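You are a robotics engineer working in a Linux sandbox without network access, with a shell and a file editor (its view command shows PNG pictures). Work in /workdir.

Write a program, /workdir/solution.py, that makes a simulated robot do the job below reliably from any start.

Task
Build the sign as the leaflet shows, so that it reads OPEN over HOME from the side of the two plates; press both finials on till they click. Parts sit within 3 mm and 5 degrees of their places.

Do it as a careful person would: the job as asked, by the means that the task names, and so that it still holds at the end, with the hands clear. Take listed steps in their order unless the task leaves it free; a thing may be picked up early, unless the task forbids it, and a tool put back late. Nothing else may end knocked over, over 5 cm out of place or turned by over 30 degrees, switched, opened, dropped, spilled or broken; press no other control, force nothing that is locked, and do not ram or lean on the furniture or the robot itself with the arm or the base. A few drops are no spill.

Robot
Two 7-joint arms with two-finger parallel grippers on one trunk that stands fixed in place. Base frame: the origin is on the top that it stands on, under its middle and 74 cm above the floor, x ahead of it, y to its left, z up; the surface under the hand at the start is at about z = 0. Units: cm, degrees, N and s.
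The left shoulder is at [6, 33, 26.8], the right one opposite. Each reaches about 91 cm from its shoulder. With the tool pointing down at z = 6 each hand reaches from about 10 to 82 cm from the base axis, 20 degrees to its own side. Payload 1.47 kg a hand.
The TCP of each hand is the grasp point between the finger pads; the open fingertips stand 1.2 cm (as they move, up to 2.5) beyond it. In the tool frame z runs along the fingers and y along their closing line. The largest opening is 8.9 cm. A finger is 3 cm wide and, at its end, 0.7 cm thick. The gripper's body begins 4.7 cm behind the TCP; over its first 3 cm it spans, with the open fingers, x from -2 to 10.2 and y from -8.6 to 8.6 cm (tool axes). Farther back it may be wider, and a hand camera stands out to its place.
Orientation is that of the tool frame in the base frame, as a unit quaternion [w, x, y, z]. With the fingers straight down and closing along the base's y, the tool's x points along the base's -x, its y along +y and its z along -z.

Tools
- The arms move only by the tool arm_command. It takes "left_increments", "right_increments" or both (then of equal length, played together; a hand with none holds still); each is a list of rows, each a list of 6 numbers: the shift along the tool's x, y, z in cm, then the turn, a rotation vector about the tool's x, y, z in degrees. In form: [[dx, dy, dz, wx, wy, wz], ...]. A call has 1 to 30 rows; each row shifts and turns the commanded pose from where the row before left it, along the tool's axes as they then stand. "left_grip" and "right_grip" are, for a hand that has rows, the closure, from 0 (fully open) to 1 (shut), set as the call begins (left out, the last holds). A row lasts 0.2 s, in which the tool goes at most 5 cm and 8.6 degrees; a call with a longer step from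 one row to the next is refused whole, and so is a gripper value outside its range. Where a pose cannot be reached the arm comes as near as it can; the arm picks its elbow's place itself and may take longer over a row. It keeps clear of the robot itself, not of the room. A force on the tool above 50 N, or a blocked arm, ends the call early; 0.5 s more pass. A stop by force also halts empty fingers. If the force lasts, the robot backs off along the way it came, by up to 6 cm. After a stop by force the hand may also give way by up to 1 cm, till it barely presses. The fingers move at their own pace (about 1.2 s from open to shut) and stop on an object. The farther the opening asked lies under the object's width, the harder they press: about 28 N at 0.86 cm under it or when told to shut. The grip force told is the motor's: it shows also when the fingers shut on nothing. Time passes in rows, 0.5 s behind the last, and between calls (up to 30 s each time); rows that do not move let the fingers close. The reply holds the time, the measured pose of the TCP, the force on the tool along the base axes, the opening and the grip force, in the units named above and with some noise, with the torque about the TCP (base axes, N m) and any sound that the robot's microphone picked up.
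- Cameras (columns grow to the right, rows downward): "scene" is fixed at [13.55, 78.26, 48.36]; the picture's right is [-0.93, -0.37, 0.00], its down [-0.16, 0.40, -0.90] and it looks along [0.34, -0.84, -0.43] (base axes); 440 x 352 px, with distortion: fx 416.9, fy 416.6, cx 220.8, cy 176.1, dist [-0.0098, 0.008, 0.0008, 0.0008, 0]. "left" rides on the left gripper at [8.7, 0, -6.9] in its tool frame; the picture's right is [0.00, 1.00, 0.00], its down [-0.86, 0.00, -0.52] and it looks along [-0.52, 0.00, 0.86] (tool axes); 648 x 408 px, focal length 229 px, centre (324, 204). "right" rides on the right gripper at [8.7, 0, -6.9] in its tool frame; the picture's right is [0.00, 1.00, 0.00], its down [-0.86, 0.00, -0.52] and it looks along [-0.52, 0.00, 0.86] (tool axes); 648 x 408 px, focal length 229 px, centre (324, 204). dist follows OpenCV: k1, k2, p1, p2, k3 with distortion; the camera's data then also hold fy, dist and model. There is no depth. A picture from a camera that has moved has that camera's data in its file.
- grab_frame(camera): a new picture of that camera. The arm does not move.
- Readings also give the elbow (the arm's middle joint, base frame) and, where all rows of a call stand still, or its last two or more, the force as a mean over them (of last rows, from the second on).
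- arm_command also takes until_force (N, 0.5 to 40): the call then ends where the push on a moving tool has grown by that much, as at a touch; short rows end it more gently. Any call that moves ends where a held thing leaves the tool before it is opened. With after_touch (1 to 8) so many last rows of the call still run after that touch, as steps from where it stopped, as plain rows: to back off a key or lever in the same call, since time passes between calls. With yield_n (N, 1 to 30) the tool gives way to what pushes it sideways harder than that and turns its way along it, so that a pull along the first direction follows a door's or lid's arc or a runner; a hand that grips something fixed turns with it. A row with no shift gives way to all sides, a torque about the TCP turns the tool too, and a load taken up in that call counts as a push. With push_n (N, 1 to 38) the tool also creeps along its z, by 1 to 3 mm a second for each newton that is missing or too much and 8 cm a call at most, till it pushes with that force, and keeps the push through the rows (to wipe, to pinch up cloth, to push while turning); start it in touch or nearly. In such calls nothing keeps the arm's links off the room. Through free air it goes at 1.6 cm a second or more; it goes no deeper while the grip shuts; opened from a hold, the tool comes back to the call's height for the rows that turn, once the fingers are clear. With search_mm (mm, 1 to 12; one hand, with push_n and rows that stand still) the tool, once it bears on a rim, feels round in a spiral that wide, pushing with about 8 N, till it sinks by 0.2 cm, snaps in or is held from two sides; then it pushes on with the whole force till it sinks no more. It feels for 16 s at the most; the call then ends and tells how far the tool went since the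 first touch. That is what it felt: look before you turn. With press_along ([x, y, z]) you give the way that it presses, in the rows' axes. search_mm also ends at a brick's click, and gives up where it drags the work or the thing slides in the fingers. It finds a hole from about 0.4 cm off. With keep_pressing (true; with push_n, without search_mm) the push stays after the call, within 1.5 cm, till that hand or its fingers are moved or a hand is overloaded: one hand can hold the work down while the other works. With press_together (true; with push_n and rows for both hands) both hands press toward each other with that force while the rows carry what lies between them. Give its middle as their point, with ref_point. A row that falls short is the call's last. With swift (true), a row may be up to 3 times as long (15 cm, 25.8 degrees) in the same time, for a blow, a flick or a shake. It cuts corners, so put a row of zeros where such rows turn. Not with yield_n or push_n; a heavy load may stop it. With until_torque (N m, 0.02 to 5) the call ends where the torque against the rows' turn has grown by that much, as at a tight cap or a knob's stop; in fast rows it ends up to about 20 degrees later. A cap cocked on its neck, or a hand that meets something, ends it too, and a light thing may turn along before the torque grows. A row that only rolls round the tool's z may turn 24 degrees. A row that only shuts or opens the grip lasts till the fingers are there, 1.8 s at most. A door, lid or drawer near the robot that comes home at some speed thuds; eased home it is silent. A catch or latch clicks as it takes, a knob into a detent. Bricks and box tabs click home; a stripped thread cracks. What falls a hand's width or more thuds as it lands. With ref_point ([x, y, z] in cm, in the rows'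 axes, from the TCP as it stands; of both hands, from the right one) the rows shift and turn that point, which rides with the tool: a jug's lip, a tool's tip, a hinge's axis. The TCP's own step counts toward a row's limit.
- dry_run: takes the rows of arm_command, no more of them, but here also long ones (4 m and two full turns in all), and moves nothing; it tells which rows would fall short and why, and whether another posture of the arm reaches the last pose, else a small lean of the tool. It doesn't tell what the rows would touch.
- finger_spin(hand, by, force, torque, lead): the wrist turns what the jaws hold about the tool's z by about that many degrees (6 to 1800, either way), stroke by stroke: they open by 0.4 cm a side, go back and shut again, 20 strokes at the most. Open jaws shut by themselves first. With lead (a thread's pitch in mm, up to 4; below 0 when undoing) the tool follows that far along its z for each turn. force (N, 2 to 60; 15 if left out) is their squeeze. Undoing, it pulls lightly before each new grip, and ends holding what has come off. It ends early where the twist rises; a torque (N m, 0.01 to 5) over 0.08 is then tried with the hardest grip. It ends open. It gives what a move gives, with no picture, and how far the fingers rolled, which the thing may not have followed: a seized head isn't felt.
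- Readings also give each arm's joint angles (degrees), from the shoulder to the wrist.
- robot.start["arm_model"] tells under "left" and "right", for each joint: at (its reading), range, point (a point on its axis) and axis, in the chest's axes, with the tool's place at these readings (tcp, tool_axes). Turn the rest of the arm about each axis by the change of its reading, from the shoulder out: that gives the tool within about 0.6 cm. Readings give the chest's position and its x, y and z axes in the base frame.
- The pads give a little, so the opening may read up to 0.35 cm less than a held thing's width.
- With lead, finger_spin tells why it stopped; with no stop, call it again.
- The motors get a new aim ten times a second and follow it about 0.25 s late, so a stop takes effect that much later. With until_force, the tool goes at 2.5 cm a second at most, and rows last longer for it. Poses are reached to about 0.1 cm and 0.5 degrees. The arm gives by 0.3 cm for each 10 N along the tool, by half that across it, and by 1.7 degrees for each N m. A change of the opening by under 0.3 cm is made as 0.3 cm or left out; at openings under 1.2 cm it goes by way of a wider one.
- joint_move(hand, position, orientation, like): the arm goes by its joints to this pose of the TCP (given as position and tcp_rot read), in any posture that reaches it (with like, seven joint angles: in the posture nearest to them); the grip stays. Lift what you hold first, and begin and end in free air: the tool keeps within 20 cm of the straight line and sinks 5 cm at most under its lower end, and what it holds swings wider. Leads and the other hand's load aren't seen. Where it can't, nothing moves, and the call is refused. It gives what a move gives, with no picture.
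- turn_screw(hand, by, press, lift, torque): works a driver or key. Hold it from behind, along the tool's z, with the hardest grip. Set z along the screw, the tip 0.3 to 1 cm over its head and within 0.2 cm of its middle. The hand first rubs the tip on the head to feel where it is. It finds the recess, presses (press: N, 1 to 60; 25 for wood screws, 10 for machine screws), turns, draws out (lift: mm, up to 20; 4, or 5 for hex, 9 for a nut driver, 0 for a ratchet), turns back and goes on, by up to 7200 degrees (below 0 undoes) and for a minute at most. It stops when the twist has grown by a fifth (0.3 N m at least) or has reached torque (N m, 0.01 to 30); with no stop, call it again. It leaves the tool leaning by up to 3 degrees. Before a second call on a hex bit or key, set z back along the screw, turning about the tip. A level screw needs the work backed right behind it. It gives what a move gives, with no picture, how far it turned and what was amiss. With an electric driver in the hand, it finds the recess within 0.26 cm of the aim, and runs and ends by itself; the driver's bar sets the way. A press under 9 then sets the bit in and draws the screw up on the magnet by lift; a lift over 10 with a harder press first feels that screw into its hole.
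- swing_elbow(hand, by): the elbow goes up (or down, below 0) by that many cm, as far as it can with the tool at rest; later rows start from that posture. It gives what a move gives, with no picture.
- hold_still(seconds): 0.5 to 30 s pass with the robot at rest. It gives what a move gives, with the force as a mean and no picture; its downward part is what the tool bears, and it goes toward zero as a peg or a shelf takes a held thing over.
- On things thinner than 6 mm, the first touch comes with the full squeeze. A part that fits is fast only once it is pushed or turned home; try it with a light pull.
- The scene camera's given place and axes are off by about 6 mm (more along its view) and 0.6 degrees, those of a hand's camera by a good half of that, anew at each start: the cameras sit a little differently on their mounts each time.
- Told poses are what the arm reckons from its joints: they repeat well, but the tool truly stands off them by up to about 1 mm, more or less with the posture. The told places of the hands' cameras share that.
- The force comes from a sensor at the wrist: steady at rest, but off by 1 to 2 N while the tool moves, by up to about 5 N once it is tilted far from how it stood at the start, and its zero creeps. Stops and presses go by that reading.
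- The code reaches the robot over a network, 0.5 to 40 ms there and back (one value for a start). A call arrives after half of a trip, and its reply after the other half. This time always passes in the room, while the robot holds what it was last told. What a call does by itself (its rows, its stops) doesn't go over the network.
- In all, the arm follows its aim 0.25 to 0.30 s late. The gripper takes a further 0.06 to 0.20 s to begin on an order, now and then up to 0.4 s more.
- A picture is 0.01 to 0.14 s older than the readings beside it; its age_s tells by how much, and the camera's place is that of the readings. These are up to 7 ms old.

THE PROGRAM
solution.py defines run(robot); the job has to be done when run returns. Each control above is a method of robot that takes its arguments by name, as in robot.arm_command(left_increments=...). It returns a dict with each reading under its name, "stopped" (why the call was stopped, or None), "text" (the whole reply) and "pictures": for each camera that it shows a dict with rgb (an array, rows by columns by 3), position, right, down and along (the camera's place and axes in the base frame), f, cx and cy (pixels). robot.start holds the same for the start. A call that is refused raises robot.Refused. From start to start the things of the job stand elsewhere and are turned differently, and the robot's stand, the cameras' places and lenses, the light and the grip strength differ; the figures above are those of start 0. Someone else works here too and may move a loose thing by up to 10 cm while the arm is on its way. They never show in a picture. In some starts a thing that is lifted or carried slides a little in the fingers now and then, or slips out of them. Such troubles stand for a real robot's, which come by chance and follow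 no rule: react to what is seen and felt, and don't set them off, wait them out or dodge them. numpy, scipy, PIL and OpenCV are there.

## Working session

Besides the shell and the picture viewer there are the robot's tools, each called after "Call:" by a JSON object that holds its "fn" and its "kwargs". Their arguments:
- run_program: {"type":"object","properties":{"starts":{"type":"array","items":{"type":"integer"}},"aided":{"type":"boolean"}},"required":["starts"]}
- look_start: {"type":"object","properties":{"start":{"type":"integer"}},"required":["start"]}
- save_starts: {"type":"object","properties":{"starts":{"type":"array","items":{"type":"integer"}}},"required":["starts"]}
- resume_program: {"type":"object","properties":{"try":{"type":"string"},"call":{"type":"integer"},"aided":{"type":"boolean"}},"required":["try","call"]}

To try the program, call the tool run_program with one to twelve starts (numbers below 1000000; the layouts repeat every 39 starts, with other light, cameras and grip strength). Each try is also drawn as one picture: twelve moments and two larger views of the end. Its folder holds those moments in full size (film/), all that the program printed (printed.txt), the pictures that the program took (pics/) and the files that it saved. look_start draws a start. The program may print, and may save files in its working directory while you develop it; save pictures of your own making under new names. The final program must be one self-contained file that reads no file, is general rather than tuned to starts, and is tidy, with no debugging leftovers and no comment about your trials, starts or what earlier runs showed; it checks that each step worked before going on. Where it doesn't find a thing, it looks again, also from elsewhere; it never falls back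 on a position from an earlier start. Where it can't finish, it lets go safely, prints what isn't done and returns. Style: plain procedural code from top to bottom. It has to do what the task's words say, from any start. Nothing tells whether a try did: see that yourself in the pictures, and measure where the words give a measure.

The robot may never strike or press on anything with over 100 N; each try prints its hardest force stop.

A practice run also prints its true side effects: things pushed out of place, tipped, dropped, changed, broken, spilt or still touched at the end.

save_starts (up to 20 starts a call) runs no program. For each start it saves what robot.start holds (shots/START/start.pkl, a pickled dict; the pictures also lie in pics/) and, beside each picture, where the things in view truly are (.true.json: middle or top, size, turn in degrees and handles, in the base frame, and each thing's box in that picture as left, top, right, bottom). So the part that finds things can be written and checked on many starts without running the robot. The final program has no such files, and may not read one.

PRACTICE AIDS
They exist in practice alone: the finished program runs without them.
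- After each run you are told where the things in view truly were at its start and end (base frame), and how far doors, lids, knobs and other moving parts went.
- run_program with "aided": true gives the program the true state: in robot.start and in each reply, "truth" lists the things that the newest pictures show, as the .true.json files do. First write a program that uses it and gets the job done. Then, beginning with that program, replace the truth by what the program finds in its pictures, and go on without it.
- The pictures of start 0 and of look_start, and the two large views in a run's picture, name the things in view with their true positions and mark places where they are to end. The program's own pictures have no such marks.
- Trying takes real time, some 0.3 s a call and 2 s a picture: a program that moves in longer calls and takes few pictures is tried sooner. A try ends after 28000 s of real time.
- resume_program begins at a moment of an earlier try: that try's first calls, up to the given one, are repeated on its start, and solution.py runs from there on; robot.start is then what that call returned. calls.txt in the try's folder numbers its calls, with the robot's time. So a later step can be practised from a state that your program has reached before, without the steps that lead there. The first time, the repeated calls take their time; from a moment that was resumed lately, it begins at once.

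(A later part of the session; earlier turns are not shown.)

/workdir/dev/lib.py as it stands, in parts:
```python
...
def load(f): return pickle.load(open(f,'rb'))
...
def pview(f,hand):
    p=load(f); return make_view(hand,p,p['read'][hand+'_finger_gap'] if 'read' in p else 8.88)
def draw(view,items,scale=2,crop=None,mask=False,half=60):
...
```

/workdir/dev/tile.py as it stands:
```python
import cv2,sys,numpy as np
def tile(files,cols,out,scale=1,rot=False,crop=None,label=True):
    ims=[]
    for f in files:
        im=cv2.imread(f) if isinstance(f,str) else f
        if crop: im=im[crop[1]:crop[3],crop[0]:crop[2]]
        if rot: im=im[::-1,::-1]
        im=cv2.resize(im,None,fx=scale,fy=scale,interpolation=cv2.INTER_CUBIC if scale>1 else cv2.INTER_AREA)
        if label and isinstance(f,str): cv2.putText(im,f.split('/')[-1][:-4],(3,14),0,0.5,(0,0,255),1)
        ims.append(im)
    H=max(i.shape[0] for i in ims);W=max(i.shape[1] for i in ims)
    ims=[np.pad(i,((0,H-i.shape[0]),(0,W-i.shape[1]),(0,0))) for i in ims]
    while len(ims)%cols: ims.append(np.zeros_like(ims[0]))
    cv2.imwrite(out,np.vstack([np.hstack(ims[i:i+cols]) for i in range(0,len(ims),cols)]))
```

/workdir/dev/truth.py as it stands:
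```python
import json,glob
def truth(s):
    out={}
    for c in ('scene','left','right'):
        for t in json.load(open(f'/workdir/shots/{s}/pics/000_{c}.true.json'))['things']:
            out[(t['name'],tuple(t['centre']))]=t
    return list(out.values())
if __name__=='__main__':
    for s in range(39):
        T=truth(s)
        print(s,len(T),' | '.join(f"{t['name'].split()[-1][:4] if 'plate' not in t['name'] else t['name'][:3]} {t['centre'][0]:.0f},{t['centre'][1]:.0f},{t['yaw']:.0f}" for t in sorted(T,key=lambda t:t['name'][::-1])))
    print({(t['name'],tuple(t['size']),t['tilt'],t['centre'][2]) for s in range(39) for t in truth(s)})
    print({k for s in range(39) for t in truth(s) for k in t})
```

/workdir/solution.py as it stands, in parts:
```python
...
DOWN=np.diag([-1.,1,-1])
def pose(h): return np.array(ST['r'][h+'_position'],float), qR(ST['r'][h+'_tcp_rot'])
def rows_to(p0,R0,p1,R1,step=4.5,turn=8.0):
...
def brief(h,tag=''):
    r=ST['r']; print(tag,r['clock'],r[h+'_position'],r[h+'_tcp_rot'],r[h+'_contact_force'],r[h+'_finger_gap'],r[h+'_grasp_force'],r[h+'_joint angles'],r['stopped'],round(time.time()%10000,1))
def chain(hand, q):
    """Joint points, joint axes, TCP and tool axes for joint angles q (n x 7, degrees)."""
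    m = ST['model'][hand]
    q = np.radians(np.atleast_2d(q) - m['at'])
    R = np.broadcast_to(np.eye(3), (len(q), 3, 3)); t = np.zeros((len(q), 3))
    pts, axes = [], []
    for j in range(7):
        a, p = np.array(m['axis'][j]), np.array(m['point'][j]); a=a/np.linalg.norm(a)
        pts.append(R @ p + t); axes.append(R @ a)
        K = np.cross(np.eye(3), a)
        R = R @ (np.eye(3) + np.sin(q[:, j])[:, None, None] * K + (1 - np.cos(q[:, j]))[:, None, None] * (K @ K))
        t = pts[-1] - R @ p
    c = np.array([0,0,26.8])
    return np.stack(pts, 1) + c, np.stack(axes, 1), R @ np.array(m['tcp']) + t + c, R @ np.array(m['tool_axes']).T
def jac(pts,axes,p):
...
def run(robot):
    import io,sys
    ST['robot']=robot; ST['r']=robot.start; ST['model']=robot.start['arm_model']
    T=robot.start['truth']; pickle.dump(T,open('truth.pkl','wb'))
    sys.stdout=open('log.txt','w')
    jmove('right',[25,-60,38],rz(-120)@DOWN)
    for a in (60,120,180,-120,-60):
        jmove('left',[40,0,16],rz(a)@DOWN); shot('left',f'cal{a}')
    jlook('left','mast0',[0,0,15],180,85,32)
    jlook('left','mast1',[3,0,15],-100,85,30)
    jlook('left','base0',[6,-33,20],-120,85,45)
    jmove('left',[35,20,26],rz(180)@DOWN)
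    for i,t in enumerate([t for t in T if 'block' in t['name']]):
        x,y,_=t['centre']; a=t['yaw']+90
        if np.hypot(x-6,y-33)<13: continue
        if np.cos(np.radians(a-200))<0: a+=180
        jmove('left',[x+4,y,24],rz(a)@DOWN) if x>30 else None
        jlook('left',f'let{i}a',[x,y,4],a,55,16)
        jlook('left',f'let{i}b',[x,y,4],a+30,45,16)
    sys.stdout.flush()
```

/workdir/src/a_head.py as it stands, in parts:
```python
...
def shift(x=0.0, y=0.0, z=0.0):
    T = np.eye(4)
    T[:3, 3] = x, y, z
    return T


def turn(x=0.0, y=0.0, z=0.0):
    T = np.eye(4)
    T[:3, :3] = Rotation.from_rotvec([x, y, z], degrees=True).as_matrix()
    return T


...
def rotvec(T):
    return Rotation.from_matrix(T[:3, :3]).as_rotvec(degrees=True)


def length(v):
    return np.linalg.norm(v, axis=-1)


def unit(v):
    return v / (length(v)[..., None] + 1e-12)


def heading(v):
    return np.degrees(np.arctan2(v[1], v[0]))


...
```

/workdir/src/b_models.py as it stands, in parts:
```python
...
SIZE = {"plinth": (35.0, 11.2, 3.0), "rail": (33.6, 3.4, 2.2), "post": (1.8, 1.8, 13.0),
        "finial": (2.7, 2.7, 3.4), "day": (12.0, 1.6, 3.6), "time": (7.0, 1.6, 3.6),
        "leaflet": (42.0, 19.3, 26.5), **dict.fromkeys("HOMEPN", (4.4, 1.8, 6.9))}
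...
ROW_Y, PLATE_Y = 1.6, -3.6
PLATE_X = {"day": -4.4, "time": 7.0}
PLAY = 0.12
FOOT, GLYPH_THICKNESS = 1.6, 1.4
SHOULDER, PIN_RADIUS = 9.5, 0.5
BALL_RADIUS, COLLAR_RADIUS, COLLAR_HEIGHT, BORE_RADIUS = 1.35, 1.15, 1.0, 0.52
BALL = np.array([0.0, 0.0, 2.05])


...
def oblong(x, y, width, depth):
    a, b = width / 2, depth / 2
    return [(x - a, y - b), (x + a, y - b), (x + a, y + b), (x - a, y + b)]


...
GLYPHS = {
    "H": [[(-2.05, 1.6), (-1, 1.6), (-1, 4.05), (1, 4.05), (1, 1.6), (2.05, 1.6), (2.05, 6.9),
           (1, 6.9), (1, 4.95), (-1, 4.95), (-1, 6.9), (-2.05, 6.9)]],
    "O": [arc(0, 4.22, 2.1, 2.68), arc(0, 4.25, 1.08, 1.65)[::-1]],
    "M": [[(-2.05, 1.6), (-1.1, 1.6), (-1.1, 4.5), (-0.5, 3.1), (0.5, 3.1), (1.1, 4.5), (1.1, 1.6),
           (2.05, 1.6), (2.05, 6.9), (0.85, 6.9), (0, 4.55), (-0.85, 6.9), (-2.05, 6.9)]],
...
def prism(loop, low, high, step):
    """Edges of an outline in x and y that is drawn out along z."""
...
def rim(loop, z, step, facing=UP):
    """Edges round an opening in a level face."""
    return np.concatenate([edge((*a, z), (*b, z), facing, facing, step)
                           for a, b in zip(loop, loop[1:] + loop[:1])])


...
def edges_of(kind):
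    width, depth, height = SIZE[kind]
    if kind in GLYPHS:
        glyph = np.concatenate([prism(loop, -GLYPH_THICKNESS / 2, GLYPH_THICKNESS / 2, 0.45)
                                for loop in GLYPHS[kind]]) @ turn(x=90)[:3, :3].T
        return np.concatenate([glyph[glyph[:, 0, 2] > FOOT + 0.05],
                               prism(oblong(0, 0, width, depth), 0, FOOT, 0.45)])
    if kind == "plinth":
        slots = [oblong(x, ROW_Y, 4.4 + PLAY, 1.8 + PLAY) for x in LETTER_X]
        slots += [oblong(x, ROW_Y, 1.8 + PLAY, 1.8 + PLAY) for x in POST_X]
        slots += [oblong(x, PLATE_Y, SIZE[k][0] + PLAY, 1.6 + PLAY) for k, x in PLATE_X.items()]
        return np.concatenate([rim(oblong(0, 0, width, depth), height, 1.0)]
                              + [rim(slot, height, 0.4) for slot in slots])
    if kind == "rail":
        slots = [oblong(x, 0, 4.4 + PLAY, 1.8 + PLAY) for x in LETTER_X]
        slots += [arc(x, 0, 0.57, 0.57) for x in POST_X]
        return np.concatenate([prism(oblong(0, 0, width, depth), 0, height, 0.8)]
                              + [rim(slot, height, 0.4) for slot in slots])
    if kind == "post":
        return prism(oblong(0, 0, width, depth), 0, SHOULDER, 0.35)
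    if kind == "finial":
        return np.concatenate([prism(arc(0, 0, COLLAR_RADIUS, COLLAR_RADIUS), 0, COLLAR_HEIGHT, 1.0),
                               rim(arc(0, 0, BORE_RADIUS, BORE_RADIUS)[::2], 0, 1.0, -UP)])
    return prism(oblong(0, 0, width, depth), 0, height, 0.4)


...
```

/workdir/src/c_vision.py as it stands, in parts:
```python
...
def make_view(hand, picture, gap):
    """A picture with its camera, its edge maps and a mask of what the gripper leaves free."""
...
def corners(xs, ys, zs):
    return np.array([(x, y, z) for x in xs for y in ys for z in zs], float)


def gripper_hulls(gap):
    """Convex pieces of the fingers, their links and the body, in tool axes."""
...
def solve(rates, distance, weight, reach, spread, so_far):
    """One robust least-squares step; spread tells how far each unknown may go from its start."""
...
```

View /workdir/view/m.png

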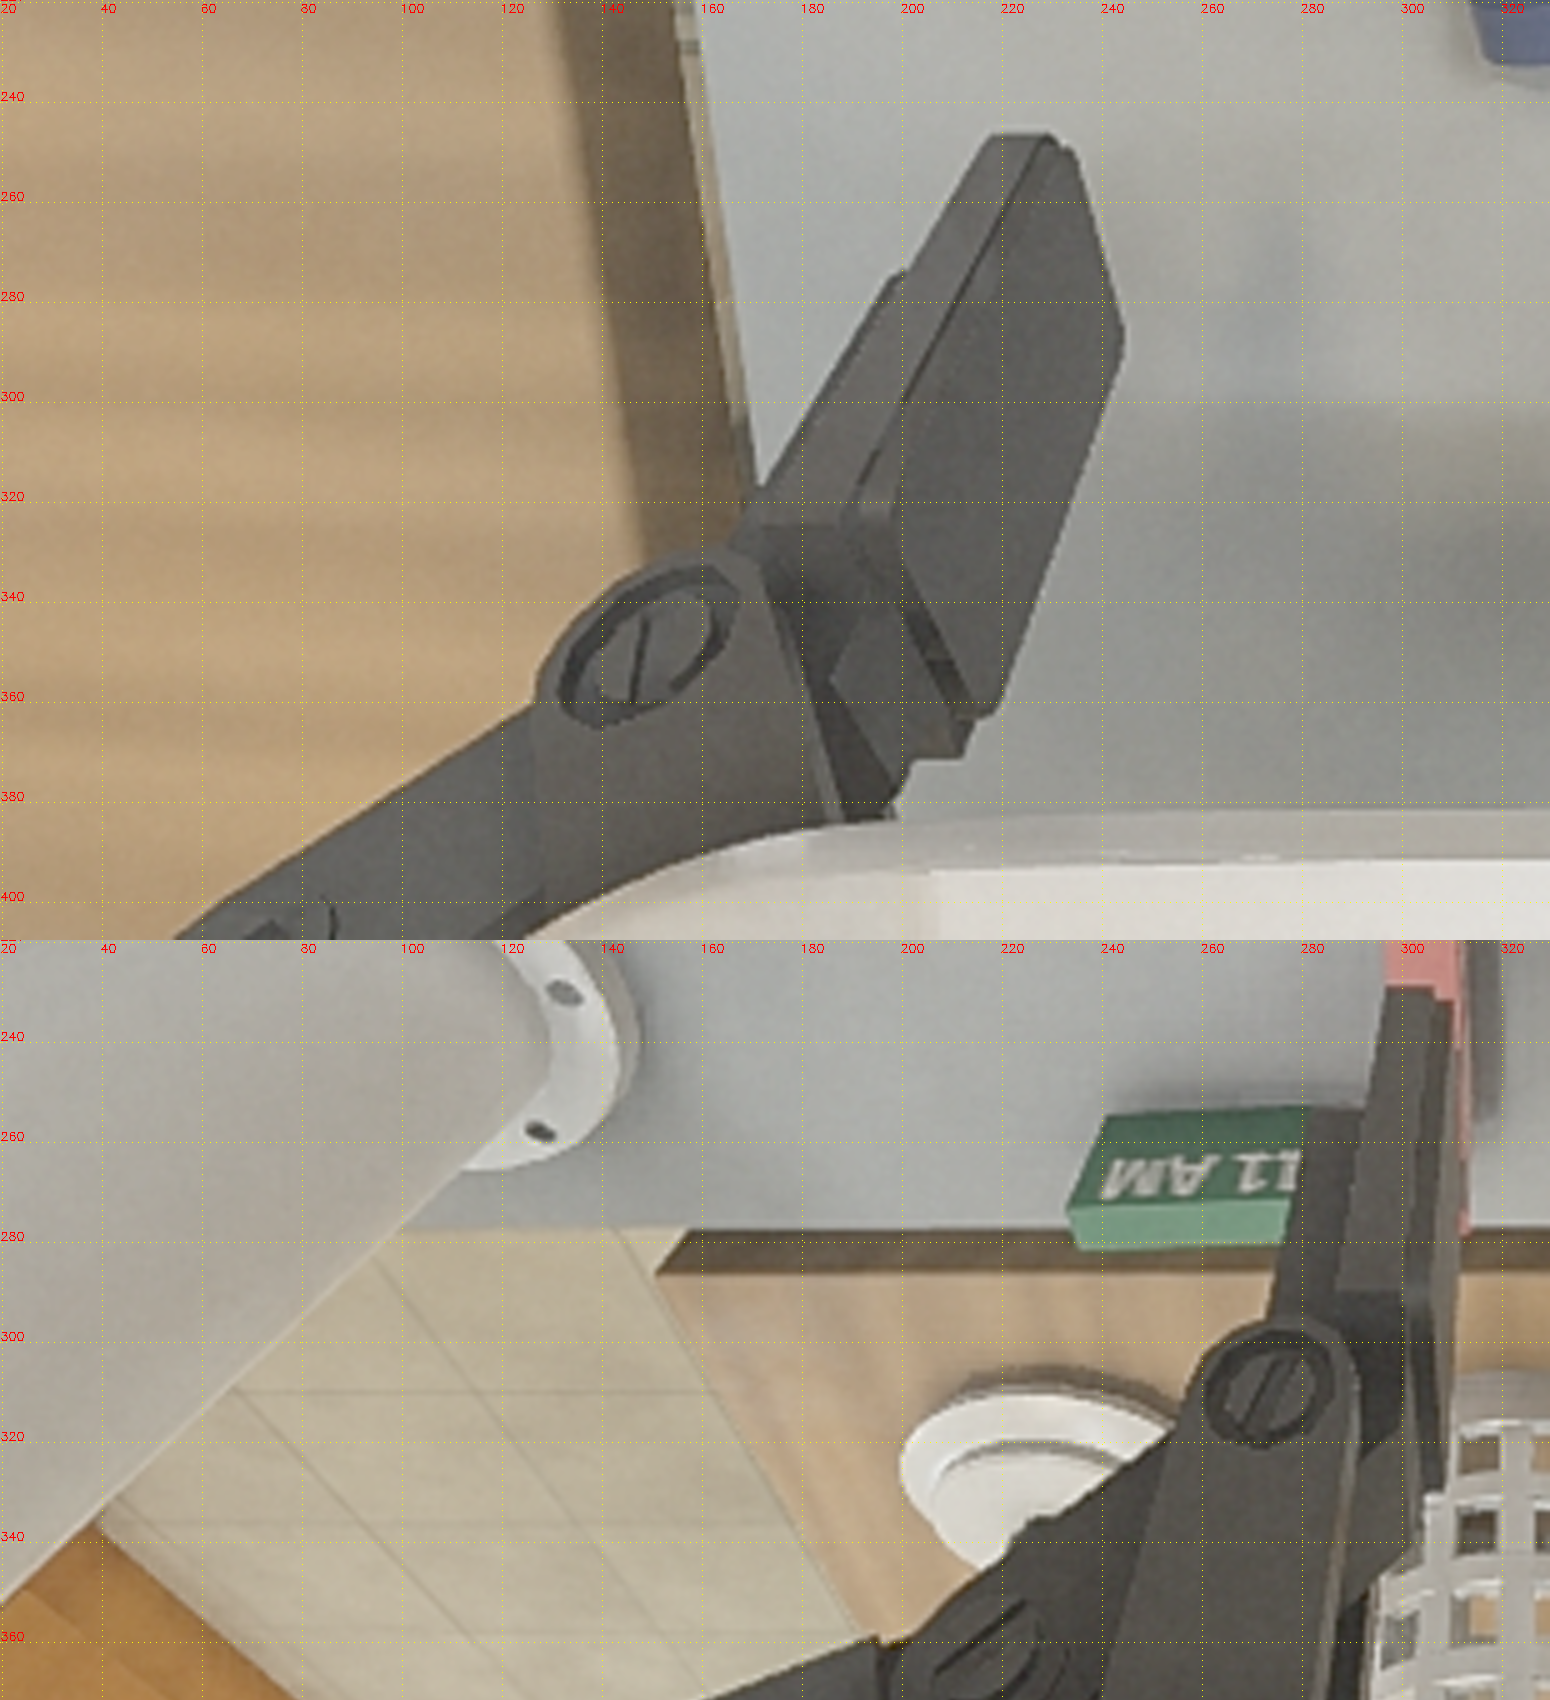

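```bash
cd /workdir; sed -i 's/"day": -4.4/"day": -4.5/; s/^PLAY = 0.12/PLAY = 0.1/' src/b_models.py
cat > src/e_arm.py <<'E'

# ---------------------------------------------------------------- arm kinematics

def other(hand):
    return HANDS[1 - HANDS.index(hand)]


def joints(hand):
    return np.array(state["reading"][hand + "_joint angles"], float)


def tool(hand):
    w, x, y, z = state["reading"][hand + "_tcp_rot"]
    T = shift(*state["reading"][hand + "_position"])
    T[:3, :3] = Rotation.from_quat([x, y, z, w]).as_matrix()
    return T


def gap_of(hand):
    return state["reading"][hand + "_finger_gap"]


def chain(hand, q):
    """Joint points, joint axes and tool poses for rows of joint angles."""
    model = state["arm_model"][hand]
    angles = np.radians(np.atleast_2d(q) - model["at"])
    R, t = np.tile(np.eye(3), (len(angles), 1, 1)), np.tile(state["chest"], (len(angles), 1))
    points, axes = [], []
    for angle, axis, point in zip(angles.T, unit(np.array(model["axis"])), np.array(model["point"])):
        points.append(R @ point + t)
        axes.append(R @ axis)
        K = np.cross(np.eye(3), axis)
        R = R @ (np.eye(3) + np.sin(angle)[:, None, None] * K + (1 - np.cos(angle))[:, None, None] * (K @ K))
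        t = points[-1] - R @ point
    T = np.tile(np.eye(4), (len(angles), 1, 1))
    T[:, :3, :3], T[:, :3, 3] = R @ np.array(model["tool_axes"]).T, R @ model["tcp"] + t
    return np.stack(points, 1), np.stack(axes, 1), T


def converge(hand, goals, q, free=(1, 1, 1, 1, 1, 1, 1), rounds=14):
    """Damped least squares from q to the goal poses; gives the angles and which arrived."""
    q = np.array(np.atleast_2d(q), float)
    for _ in range(rounds):
        points, axes, T = chain(hand, q)
        miss = goals[..., :3, :3] @ T[:, :3, :3].transpose(0, 2, 1)
        spin = np.stack([miss[:, 2, 1] - miss[:, 1, 2], miss[:, 0, 2] - miss[:, 2, 0],
                         miss[:, 1, 0] - miss[:, 0, 1]], 1) / 2
        angle = np.arctan2(length(spin), (np.trace(miss, axis1=1, axis2=2) - 1) / 2)
        error = np.c_[(goals[..., :3, 3] - T[:, :3, 3]) / 30, unit(spin) * angle[:, None]]
        J = np.concatenate([np.cross(axes, T[:, None, :3, 3] - points) / 30, axes], 2) * np.array(free)[:, None]
        step = (J @ np.linalg.solve(J.transpose(0, 2, 1) @ J + 2e-3 * np.eye(6), error[..., None]))[..., 0]
        q += np.degrees(step * np.minimum(1, 0.5 / (abs(step).max(1, keepdims=True) + 1e-9)))
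    return q, length(error) < 2e-3


def awkwardness(hand, q):
    """A cost of postures: low with the elbow up and the joints far from their ends."""
    low, high = np.array(state["arm_model"][hand]["range"]).T
    room = np.minimum(q - low, high - q)
    cost = (abs(q[:, 2]) / 60 + abs(q[:, 4]) / 200 + np.clip(1 - room / 22, 0, 1).sum(1) * 2
            + np.clip(1 - abs(q[:, 5]) / 20, 0, 1) + np.clip(-q[:, 1] - 60, 0, 99) / 15)
    return np.where((room > (8, 8, 8, 5, 8, 8, 9)).all(1), cost, np.inf)


def postures(hand, goals):
    """For each goal pose, several postures that reach it and their costs (inf where none does)."""
    offset = goals[:, :3, 3] - state["chest"] - state["arm_model"][hand]["point"][0]
    base = heading(offset.T) * state["arm_model"][hand]["axis"][0][2]
    seeds = np.array([(-swivel, -10, swivel, 125, wrist, 60, 0) for swivel in (0, -30, 30)
                      for wrist in (0, -75, 75)], float)
    q = np.tile(seeds, (len(goals), 1))
    q[:, 0] += np.repeat(base, len(seeds))
    goals = np.repeat(goals, len(seeds), 0)
    q, arrived = converge(hand, goals, q, (1, 1, 0, 1, 1, 1, 1), 26)
    q[:, 6] = (q[:, 6] + 180) % 360 - 180
    cost = np.where(arrived, awkwardness(hand, q), np.inf)
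    return q.reshape(-1, len(seeds), 7), cost.reshape(-1, len(seeds))


# ---------------------------------------------------------------- clearance
# An obstacle is a box with rounded edges: (pose of its middle, half sizes, radius).

def block(frame, xs, ys, zs, radius=0.0):
    low, high = np.array([xs, ys, zs], float).T
    return frame @ shift(*(low + high) / 2), (high - low) / 2, radius


def distances(points, obstacles):
    """From each point to the nearest obstacle."""
    nearest = np.full(points.shape[:-1], 30.0)
    flat = points.reshape(-1, 3)
    low, high = flat.min(0), flat.max(0)
    for pose, half, radius in obstacles:
        centre, extent = pose[:3, 3], abs(pose[:3, :3]) @ half + radius + 12
        if (centre + extent > low).all() and (centre - extent < high).all():
            d = abs((flat - centre) @ pose[:3, :3]) - half
            beyond = np.maximum(d, 0)
            d = np.sqrt(np.einsum("ij,ij->i", beyond, beyond)) + np.minimum(np.maximum(np.maximum(
                d[:, 0], d[:, 1]), d[:, 2]), 0)
            nearest = np.minimum(nearest, d.reshape(nearest.shape) - radius)
    return nearest


def fill(hulls, spacing):
    """Points that span convex pieces."""
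    points = list(hulls)
    for hull in hulls:
        a, b = (hull[i] for i in np.triu_indices(len(hull), 1))
        steps = np.linspace(0, 1, int(length(a - b).max() / spacing) + 2)[:, None, None]
        points.append((a + steps * (b - a)).reshape(-1, 3))
    points = np.concatenate(points)
    return points[np.unique(np.round(points / spacing * 1.2), axis=0, return_index=True)[1]]


@lru_cache(None)
def hand_points(gap):
    """Points of the whole hand in tool axes, and the room that each should keep."""
    body, *fingers = gripper_hulls(gap)
    near = np.r_[np.concatenate(fingers), fill(fingers, 0.9)]
    far = [body, np.r_[corners((-3, 3), (-5, 5), (-9,)), corners((-3.5, 3.5), (-4, 4), (-15,))],
           corners((-5.6, -3), (-1.8, 1.8), (-8.1, -11.9)), corners((7.3, 10.4), (-1.4, 1.4), (-6.5, -9.7)),
           np.array([(3.5, 0, -12.5), (8, 0, -9.5)])]
    far = np.r_[np.concatenate(far), fill(far, 1.8)]
    points = np.r_[near, far]
    return points, np.interp(-points[:, 2], (2, 5, 7), (0.0, 0.1, 0.5))


def arm_balls(hand, q):
    """Middles and radii of balls that cover the arm from the shoulder to the flange."""
    points, axes, T = chain(hand, q)
    shoulder, upper, elbow, wrist, flange = (points[:, j] for j in (0, 2, 3, 4, 6))
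    side, back = axes[:, 1], -T[:, :3, 2]
    balls = [(shoulder, 5.5), (shoulder + 6.5 * side, 5.5), (0.7 * shoulder + 0.3 * upper + 6 * side, 5.5),
             (0.5 * shoulder + 0.5 * upper + 2 * side, 5.5), (0.25 * shoulder + 0.75 * upper, 5.5), (elbow, 9)]
    balls += [(elbow + k * (wrist - elbow), radius) for k, radius in ((0.3, 7.5), (0.55, 6), (0.8, 6), (1, 6))]
    balls += [(flange + k * back, 4.3) for k in (10, 6, 2)]
    return np.stack([middle for middle, _ in balls], 1), np.array([radius for _, radius in balls])


def robot_obstacles():
    """The camera mast between the arms, and the arms' columns."""
    origin = np.eye(4)
    found = [block(origin, (-1.5, 1.5), (-1.5, 1.5), (0, 5.5), 3), block(origin, (-11, 8.5), (-2.8, 2.8), (8, 12)),
             block(shift(z=10) @ turn(y=-12), (-2, 2), (-1.8, 1.8), (0, 70))]
    for hand in HANDS:
        foot = shift(*state["arm_model"][hand]["point"][0][:2])
        found += [block(foot, (0, 0), (0, 0), (0, 24), 4.7), block(foot, (-4.6, 4.6), (-4.6, 4.6), (0, 0), 1.2),
                  block(foot, (-8.5, -4), (-2.5, 2.5), (2, 6))]
    return found


def idle_obstacles(hand, q):
    middles, radii = arm_balls(hand, q)
    T = chain(hand, q)[2][0]
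    return ([(shift(*middle), np.zeros(3), radius) for middle, radius in zip(middles[0], radii)]
            + [block(T, (-5.6, 10.4), (-8.6, 8.6), (-15, 2.5))])


def room_obstacles():
    """The leaflet, the wall behind it, and the space left to other people's things on both sides."""
    leaflet = state["leaflet"]
    square = shift(*leaflet[:2, 3])
    return [block(leaflet @ turn(x=-LEAFLET_LEAN), (-21.3, 21.3), (-0.3, 12), (-8, LEAFLET_FACE)),
            block(square, (21, 60), (-150, 150), (0, 150)),
            block(square, (-40, 21), (-150, -44), (0, 17)), block(square, (-12, 21), (-150, -64), (0, 36)),
            block(square, (-29, 21), (46, 150), (0, 7.5)), block(square, (-32, 21), (70, 150), (0, 30)),
            block(square, (0, 21), (51, 150), (0, 38))]


def part_obstacles(kind, pose):
    width, depth, height = SIZE[kind]
    if kind == "finial":
        return [block(pose, (0, 0), (0, 0), (1.0, BALL[2]), BALL_RADIUS + 0.1)]
    if kind in GLYPHS:
        return [block(pose, (-2.2, 2.2), (-0.9, 0.9), (0, FOOT)), block(pose, (-2.1, 2.1), (-0.7, 0.7), (0, height))]
    return [block(pose, (-width / 2, width / 2), (-depth / 2, depth / 2), (0, height))]


def obstacles_for(hand, but=None, parked=False):
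    """All that this hand has to keep clear of, save the part but."""
    found = room_obstacles() + robot_obstacles() + [block(np.eye(4), (-100, 200), (-200, 200), (-50, 0))]
    found += idle_obstacles(other(hand), PARK if parked else joints(other(hand)))
    for part in state["parts"]:
        if part is not but and part["pose"] is not None:
            found += part_obstacles(part["kind"], part["pose"])
    return found


@lru_cache(None)
def part_points(kind):
    width, depth, height = SIZE[kind]
    return fill([corners((-width / 2, width / 2), (-depth / 2, depth / 2), (0, height))], 1.2)


def placed(poses, points):
    return points @ poses[:, :3, :3].transpose(0, 2, 1) + poses[:, None, :3, 3]


def hand_room(poses, gap, obstacles):
    points, margins = hand_points(round(gap, 1))
    return (distances(placed(poses, points), obstacles) - margins).min(1)


def arm_room(hand, q, gap, obstacles):
    """The least room of the arm's links to the obstacles, and of the hand to its own upper arm."""
    middles, radii = arm_balls(hand, q)
    room = (distances(middles[:, 4:], obstacles) - radii[4:]).min(1)
    points = placed(chain(hand, q)[2], hand_points(round(gap, 1))[0][::5])
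    points = np.concatenate([points, middles[:, 9:]], 1)
    own = length(points[:, :, None] - middles[:, None, :4]) - radii[:4]
    own[:, -4:] -= radii[9:, None]
    return np.minimum(room, own.min((1, 2)))

E
cat > src/f_move.py <<'E'

# ---------------------------------------------------------------- moving

PARK = np.array([-50.0, -35, 0, 120, 0, 95, -40])
FULL_GAP = 8.88


def call(control, **arguments):
    state["reading"] = getattr(state["robot"], control)(**arguments)
    return state["reading"]


def closure(gap):
    return float(np.interp(gap, (0, 1.81, 3.59, 5.27, FULL_GAP), (1, 0.8, 0.6, 0.4, 0)))


def rows_between(start, end, step, swing=8.0):
    """Rows that lead the tool along the straight line from one pose to another."""
    way, spin = end[:3, 3] - start[:3, 3], rotvec(inv(start) @ end)
    n = max(1, int(np.ceil(max(length(way) / step, length(spin) / swing))))
    return [[*map(float, (start @ turn(*spin * i / n))[:3, :3].T @ way / n), *map(float, spin / n)]
            for i in range(n)]


def play(hand, rows, gap=None, **options):
    """Plays rows; tells whether they all ran."""
    if gap is not None:
        options[hand + "_grip"] = closure(gap)
    for i in range(0, len(rows), 30):
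        if call("arm_command", **{hand + "_increments": rows[i:i + 30]}, **options)["stopped"]:
            return False
    return True


def glide(hand, goal, step=3.0, gap=None, **options):
    return play(hand, rows_between(tool(hand), goal, step), gap, **options)


def set_gap(hand, gap):
    play(hand, [[0.0] * 6], gap)


def way_room(hand, waypoints, obstacles):
    """The least room along straight lines in joint space."""
    q = np.concatenate([np.linspace(a, b, int(abs(b - a)[:6].max() / 2.5 + abs(b - a)[6] / 10) + 2)
                        for a, b in zip(waypoints, waypoints[1:])])
    poses, gap = chain(hand, q)[2], gap_of(hand)
    room = np.minimum(hand_room(poses, gap, obstacles), arm_room(hand, q, gap, obstacles))
    if state["held"].get(hand):
        kind, in_hand = state["held"][hand]
        room = np.minimum(room, distances(placed(poses @ in_hand, part_points(kind)), obstacles).min(1))
    return room


def ways(hand, start, end):
    """Ever higher ways between two postures."""
    yield [start, end]
    ends = np.array([start, end])
    poses = chain(hand, ends)[2]
    for height in (22, 28, 34, 42):
        raised = poses.copy()
        raised[:, 2, 3] = np.maximum(raised[:, 2, 3], height)
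        (a, b), _ = converge(hand, raised, ends)
        if np.isfinite(awkwardness(hand, np.array([a, b]))).all():
            yield from ([start, a, end], [start, b, end], [start, a, b, end])
        for share in (0.5, 0.25, 0.75):
            for folded in ((-25, 0, 125, 0, 80), (-5, 0, 95, 0, 85)):
                via = start + share * (end - start)
                via[1:6] = folded
                if height >= 34:
                    yield [start, a, via, b, end]


def find_way(hand, end, obstacles):
    start = joints(hand)
    best, best_room = None, 0.3
    for waypoints in ways(hand, start, end):
        room = way_room(hand, waypoints, obstacles)
        if room.min() > min(3.0, room[0] - 0.3, room[-1] - 0.3):
            return waypoints
        if room.min() > best_room:
            best, best_room = waypoints, room.min()
    return best


def legs(hand, a, b):
    """Cuts a line in joint space into legs along which the tool goes fairly straight."""
    path = chain(hand, np.linspace(a, b, 11))[2][:, :3, 3]
    chord = np.linspace(path[0], path[-1], 11)
    if length(path - chord).max() < 14 and path[:, 2].min() > min(path[0, 2], path[-1, 2]) - 3.5:
        return [b] if abs(b - a).max() > 0.5 else []
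    return legs(hand, a, (a + b) / 2) + legs(hand, (a + b) / 2, b)


def travel(hand, q, but=None):
    """Takes the arm to a posture through free air; tells whether it arrived."""
    waypoints = find_way(hand, q, obstacles_for(hand, but))
    if waypoints is None:
        return False
    for a, b in zip(waypoints, waypoints[1:]):
        for leg in legs(hand, a, b):
            pose = chain(hand, leg)[2][0]
            x, y, z, w = Rotation.from_matrix(pose[:3, :3]).as_quat().tolist()
            try:
                if call("joint_move", hand=hand, position=pose[:3, 3].tolist(), orientation=[w, x, y, z],
                        like=leg.tolist())["stopped"]:
                    return False
            except state["robot"].Refused:
                return False
    return True


def park(hand):
    return abs(joints(hand) - PARK)[:6].max() < 10 or travel(hand, np.r_[PARK[:6], joints(hand)[6]])


def look(hand):
    picture = state["robot"].grab_frame(camera=hand)["pictures"][hand]
    return make_view(hand, picture, gap_of(hand))


def best_posture(hand, goals, gap, obstacles, penalties=0.0):
    """The cheapest clear posture that reaches one of the goal poses, and its cost."""
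    q, cost = postures(hand, goals)
    cost = cost + np.reshape(penalties + np.where(hand_room(goals, gap, obstacles) > 2, 0, np.inf), (-1, 1))
    q, cost = q.reshape(-1, 7), cost.ravel()
    cost = cost + np.where(arm_room(hand, q, gap, obstacles) > 2, 0, np.inf)
    return q[cost.argmin()], cost.min()

E
python3 - <<'E'
import re
s=open('/workdir/src/b_models.py').read()
s=s.replace('BALL = np.array([0.0, 0.0, 2.05])','BALL = np.array([0.0, 0.0, 2.05])\nLEAFLET_FACE, LEAFLET_LEAN = 31.0, 31.0')
s=s.replace('''    if kind == "post":
        return prism(oblong(0, 0, width, depth), 0, SHOULDER''','''    if kind == "leaflet":
        return rim(oblong(0, LEAFLET_FACE / 2, width, LEAFLET_FACE), 0, 0.7) @ turn(x=90 - LEAFLET_LEAN)[:3, :3].T
    if kind == "post":
        return prism(oblong(0, 0, width, depth), 0, SHOULDER''')
open('/workdir/src/b_models.py','w').write(s)
E
cat > dev/collect.txt <<'E'
import pickle,time
STATIONS = ((12, 32, 180), (12, 26, 60), (-2, 40, 110), (-16, 32, 160), (-14, 16, -110), (8, 8, 130),
            (-18, -4, 180), (10, -4, -60), (12, -26, -130), (-2, -30, -70), (-16, -24, -160), (-16, -8, -70))
def station_posture(hand, x, y, yaw):
    options = [(dx, dy, dyaw) for dx, dy in ((0, 0), (7, 0), (0, 7), (0, -7), (14, 0), (-7, 0)) for dyaw in (0, -30, 30)]
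    goals = np.array([shift(x + dx, y + dy, 26) @ turn(z=yaw + dyaw) @ DOWN for dx, dy, dyaw in options])
    penalties = np.array([np.hypot(dx, dy) / 7 + abs(dyaw) / 40 for dx, dy, dyaw in options])
    return best_posture(hand, goals, FULL_GAP, obstacles_for(hand, parked=True), penalties)
def run(robot):
    state.update(robot=robot,reading=robot.start,arm_model=robot.start['arm_model'],chest=np.array([0,0,26.8]),parts=[],held={},camera_error={h:np.eye(4) for h in HANDS})
    T=robot.start['truth']; pickle.dump(T,open('truth.pkl','wb'))
    px,py,_=[t for t in T if 'plinth' in t['name']][0]['centre']
    state['leaflet']=shift(px+15,py,0)@turn(z=-90)
    plan={h:[] for h in HANDS}
    for dx,dy,yaw in STATIONS:
        o={h:station_posture(h,px+dx,py+dy,yaw) for h in HANDS}
        h=min(HANDS,key=lambda h:o[h][1]+(0.5 if (h=='left')!=(dy>0) else 0))
        if np.isfinite(o[h][1]): plan[h].append(o[h][0])
    n=0
    for h in HANDS:
        if not plan[h]: continue
        if not park(other(h)): print('nopark')
        while plan[h]:
            i=np.argmin([abs(q-joints(h)).max() for q in plan[h]]); q=plan[h].pop(i)
            if not travel(h,q): print('fail',h,q.round()); continue
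            p=robot.grab_frame(camera=h)['pictures'][h]; p['read']={k:v for k,v in state['reading'].items() if k not in('pictures','text','truth')}; p['hand']=h
            pickle.dump(p,open(f's{n:02d}.pkl','wb')); n+=1
    pickle.dump(state['reading']['truth'],open('truth2.pkl','wb'))
E
cat src/*.py dev/collect.txt > solution.py
cat >> dev/lib.py <<'E'
class Fake:
    class Refused(Exception): pass
    def __init__(s,n): s.start=load(f'/workdir/shots/{n}/start.pkl'); s.r=dict(s.start); s.n=0; s.t=0; s.r['truth']=[]
    def joint_move(s,hand,position,orientation,like):
        s.r=dict(s.r); s.t+=1+abs(np.array(like)-s.r[hand+'_joint angles']).max()/45; s.r[hand+'_joint angles']=like; s.r[hand+'_position']=position; s.r[hand+'_tcp_rot']=orientation; s.n+=1; return s.r
    def grab_frame(s,camera): return s.start
E
cd dev; mkdir -p /tmp/x; cd /tmp/x; cat > t.py <<'E'
import sys;sys.path.insert(0,'/workdir/dev')
from lib import *
from truth import truth
exec(open('/workdir/dev/collect.txt').read(),globals())
for n in (0,8,21,22,24):
    r=Fake(n); r.start['truth']=truth(n); t=time.time(); run(r); print(n,r.n,round(r.t),round(time.time()-t,1), chain('left',PARK)[2][0,:3,3])
E
python3 t.py
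```

```text
0 14 33 1.8 [24.356 54.86  39.848]
8 14 33 1.9 [24.341 54.858 39.845]
21 16 36 2.7 [24.343 54.856 39.84 ]
22 17 35 3.0 [24.343 54.863 39.836]
24 14 34 2.4 [24.338 54.869 39.841]
```

```bash
cd /workdir; ls; ls src dev runs; wc -l src/*.py dev/*; nproc; free -g
```

```text
dev
pics
runs
shots
solution.py
src
start0
view
dev:
base.py
collect.txt
geo.py
kin.py
lib.py
mont.py
ortho.py
rect.py
show.py
tile.py
truth.py

runs:
002_start1
004_start0
005_start7
006_start0
007_start0
008_start1
008_start22
008_start8
009_start8

src:
a_head.py
b_models.py
c_vision.py
e_arm.py
f_move.py
   66 src/a_head.py
  162 src/b_models.py
  138 src/c_vision.py
  213 src/e_arm.py
  129 src/f_move.py
   47 dev/base.py
   28 dev/collect.txt
   39 dev/geo.py
   36 dev/kin.py
   26 dev/lib.py
   10 dev/mont.py
   24 dev/ortho.py
   20 dev/rect.py
   13 dev/show.py
   14 dev/tile.py
   13 dev/truth.py
  978 total
2
               total        used        free      shared  buff/cache   available
Mem:               3           0           3           0           0           3
Swap:              0           0           0
```

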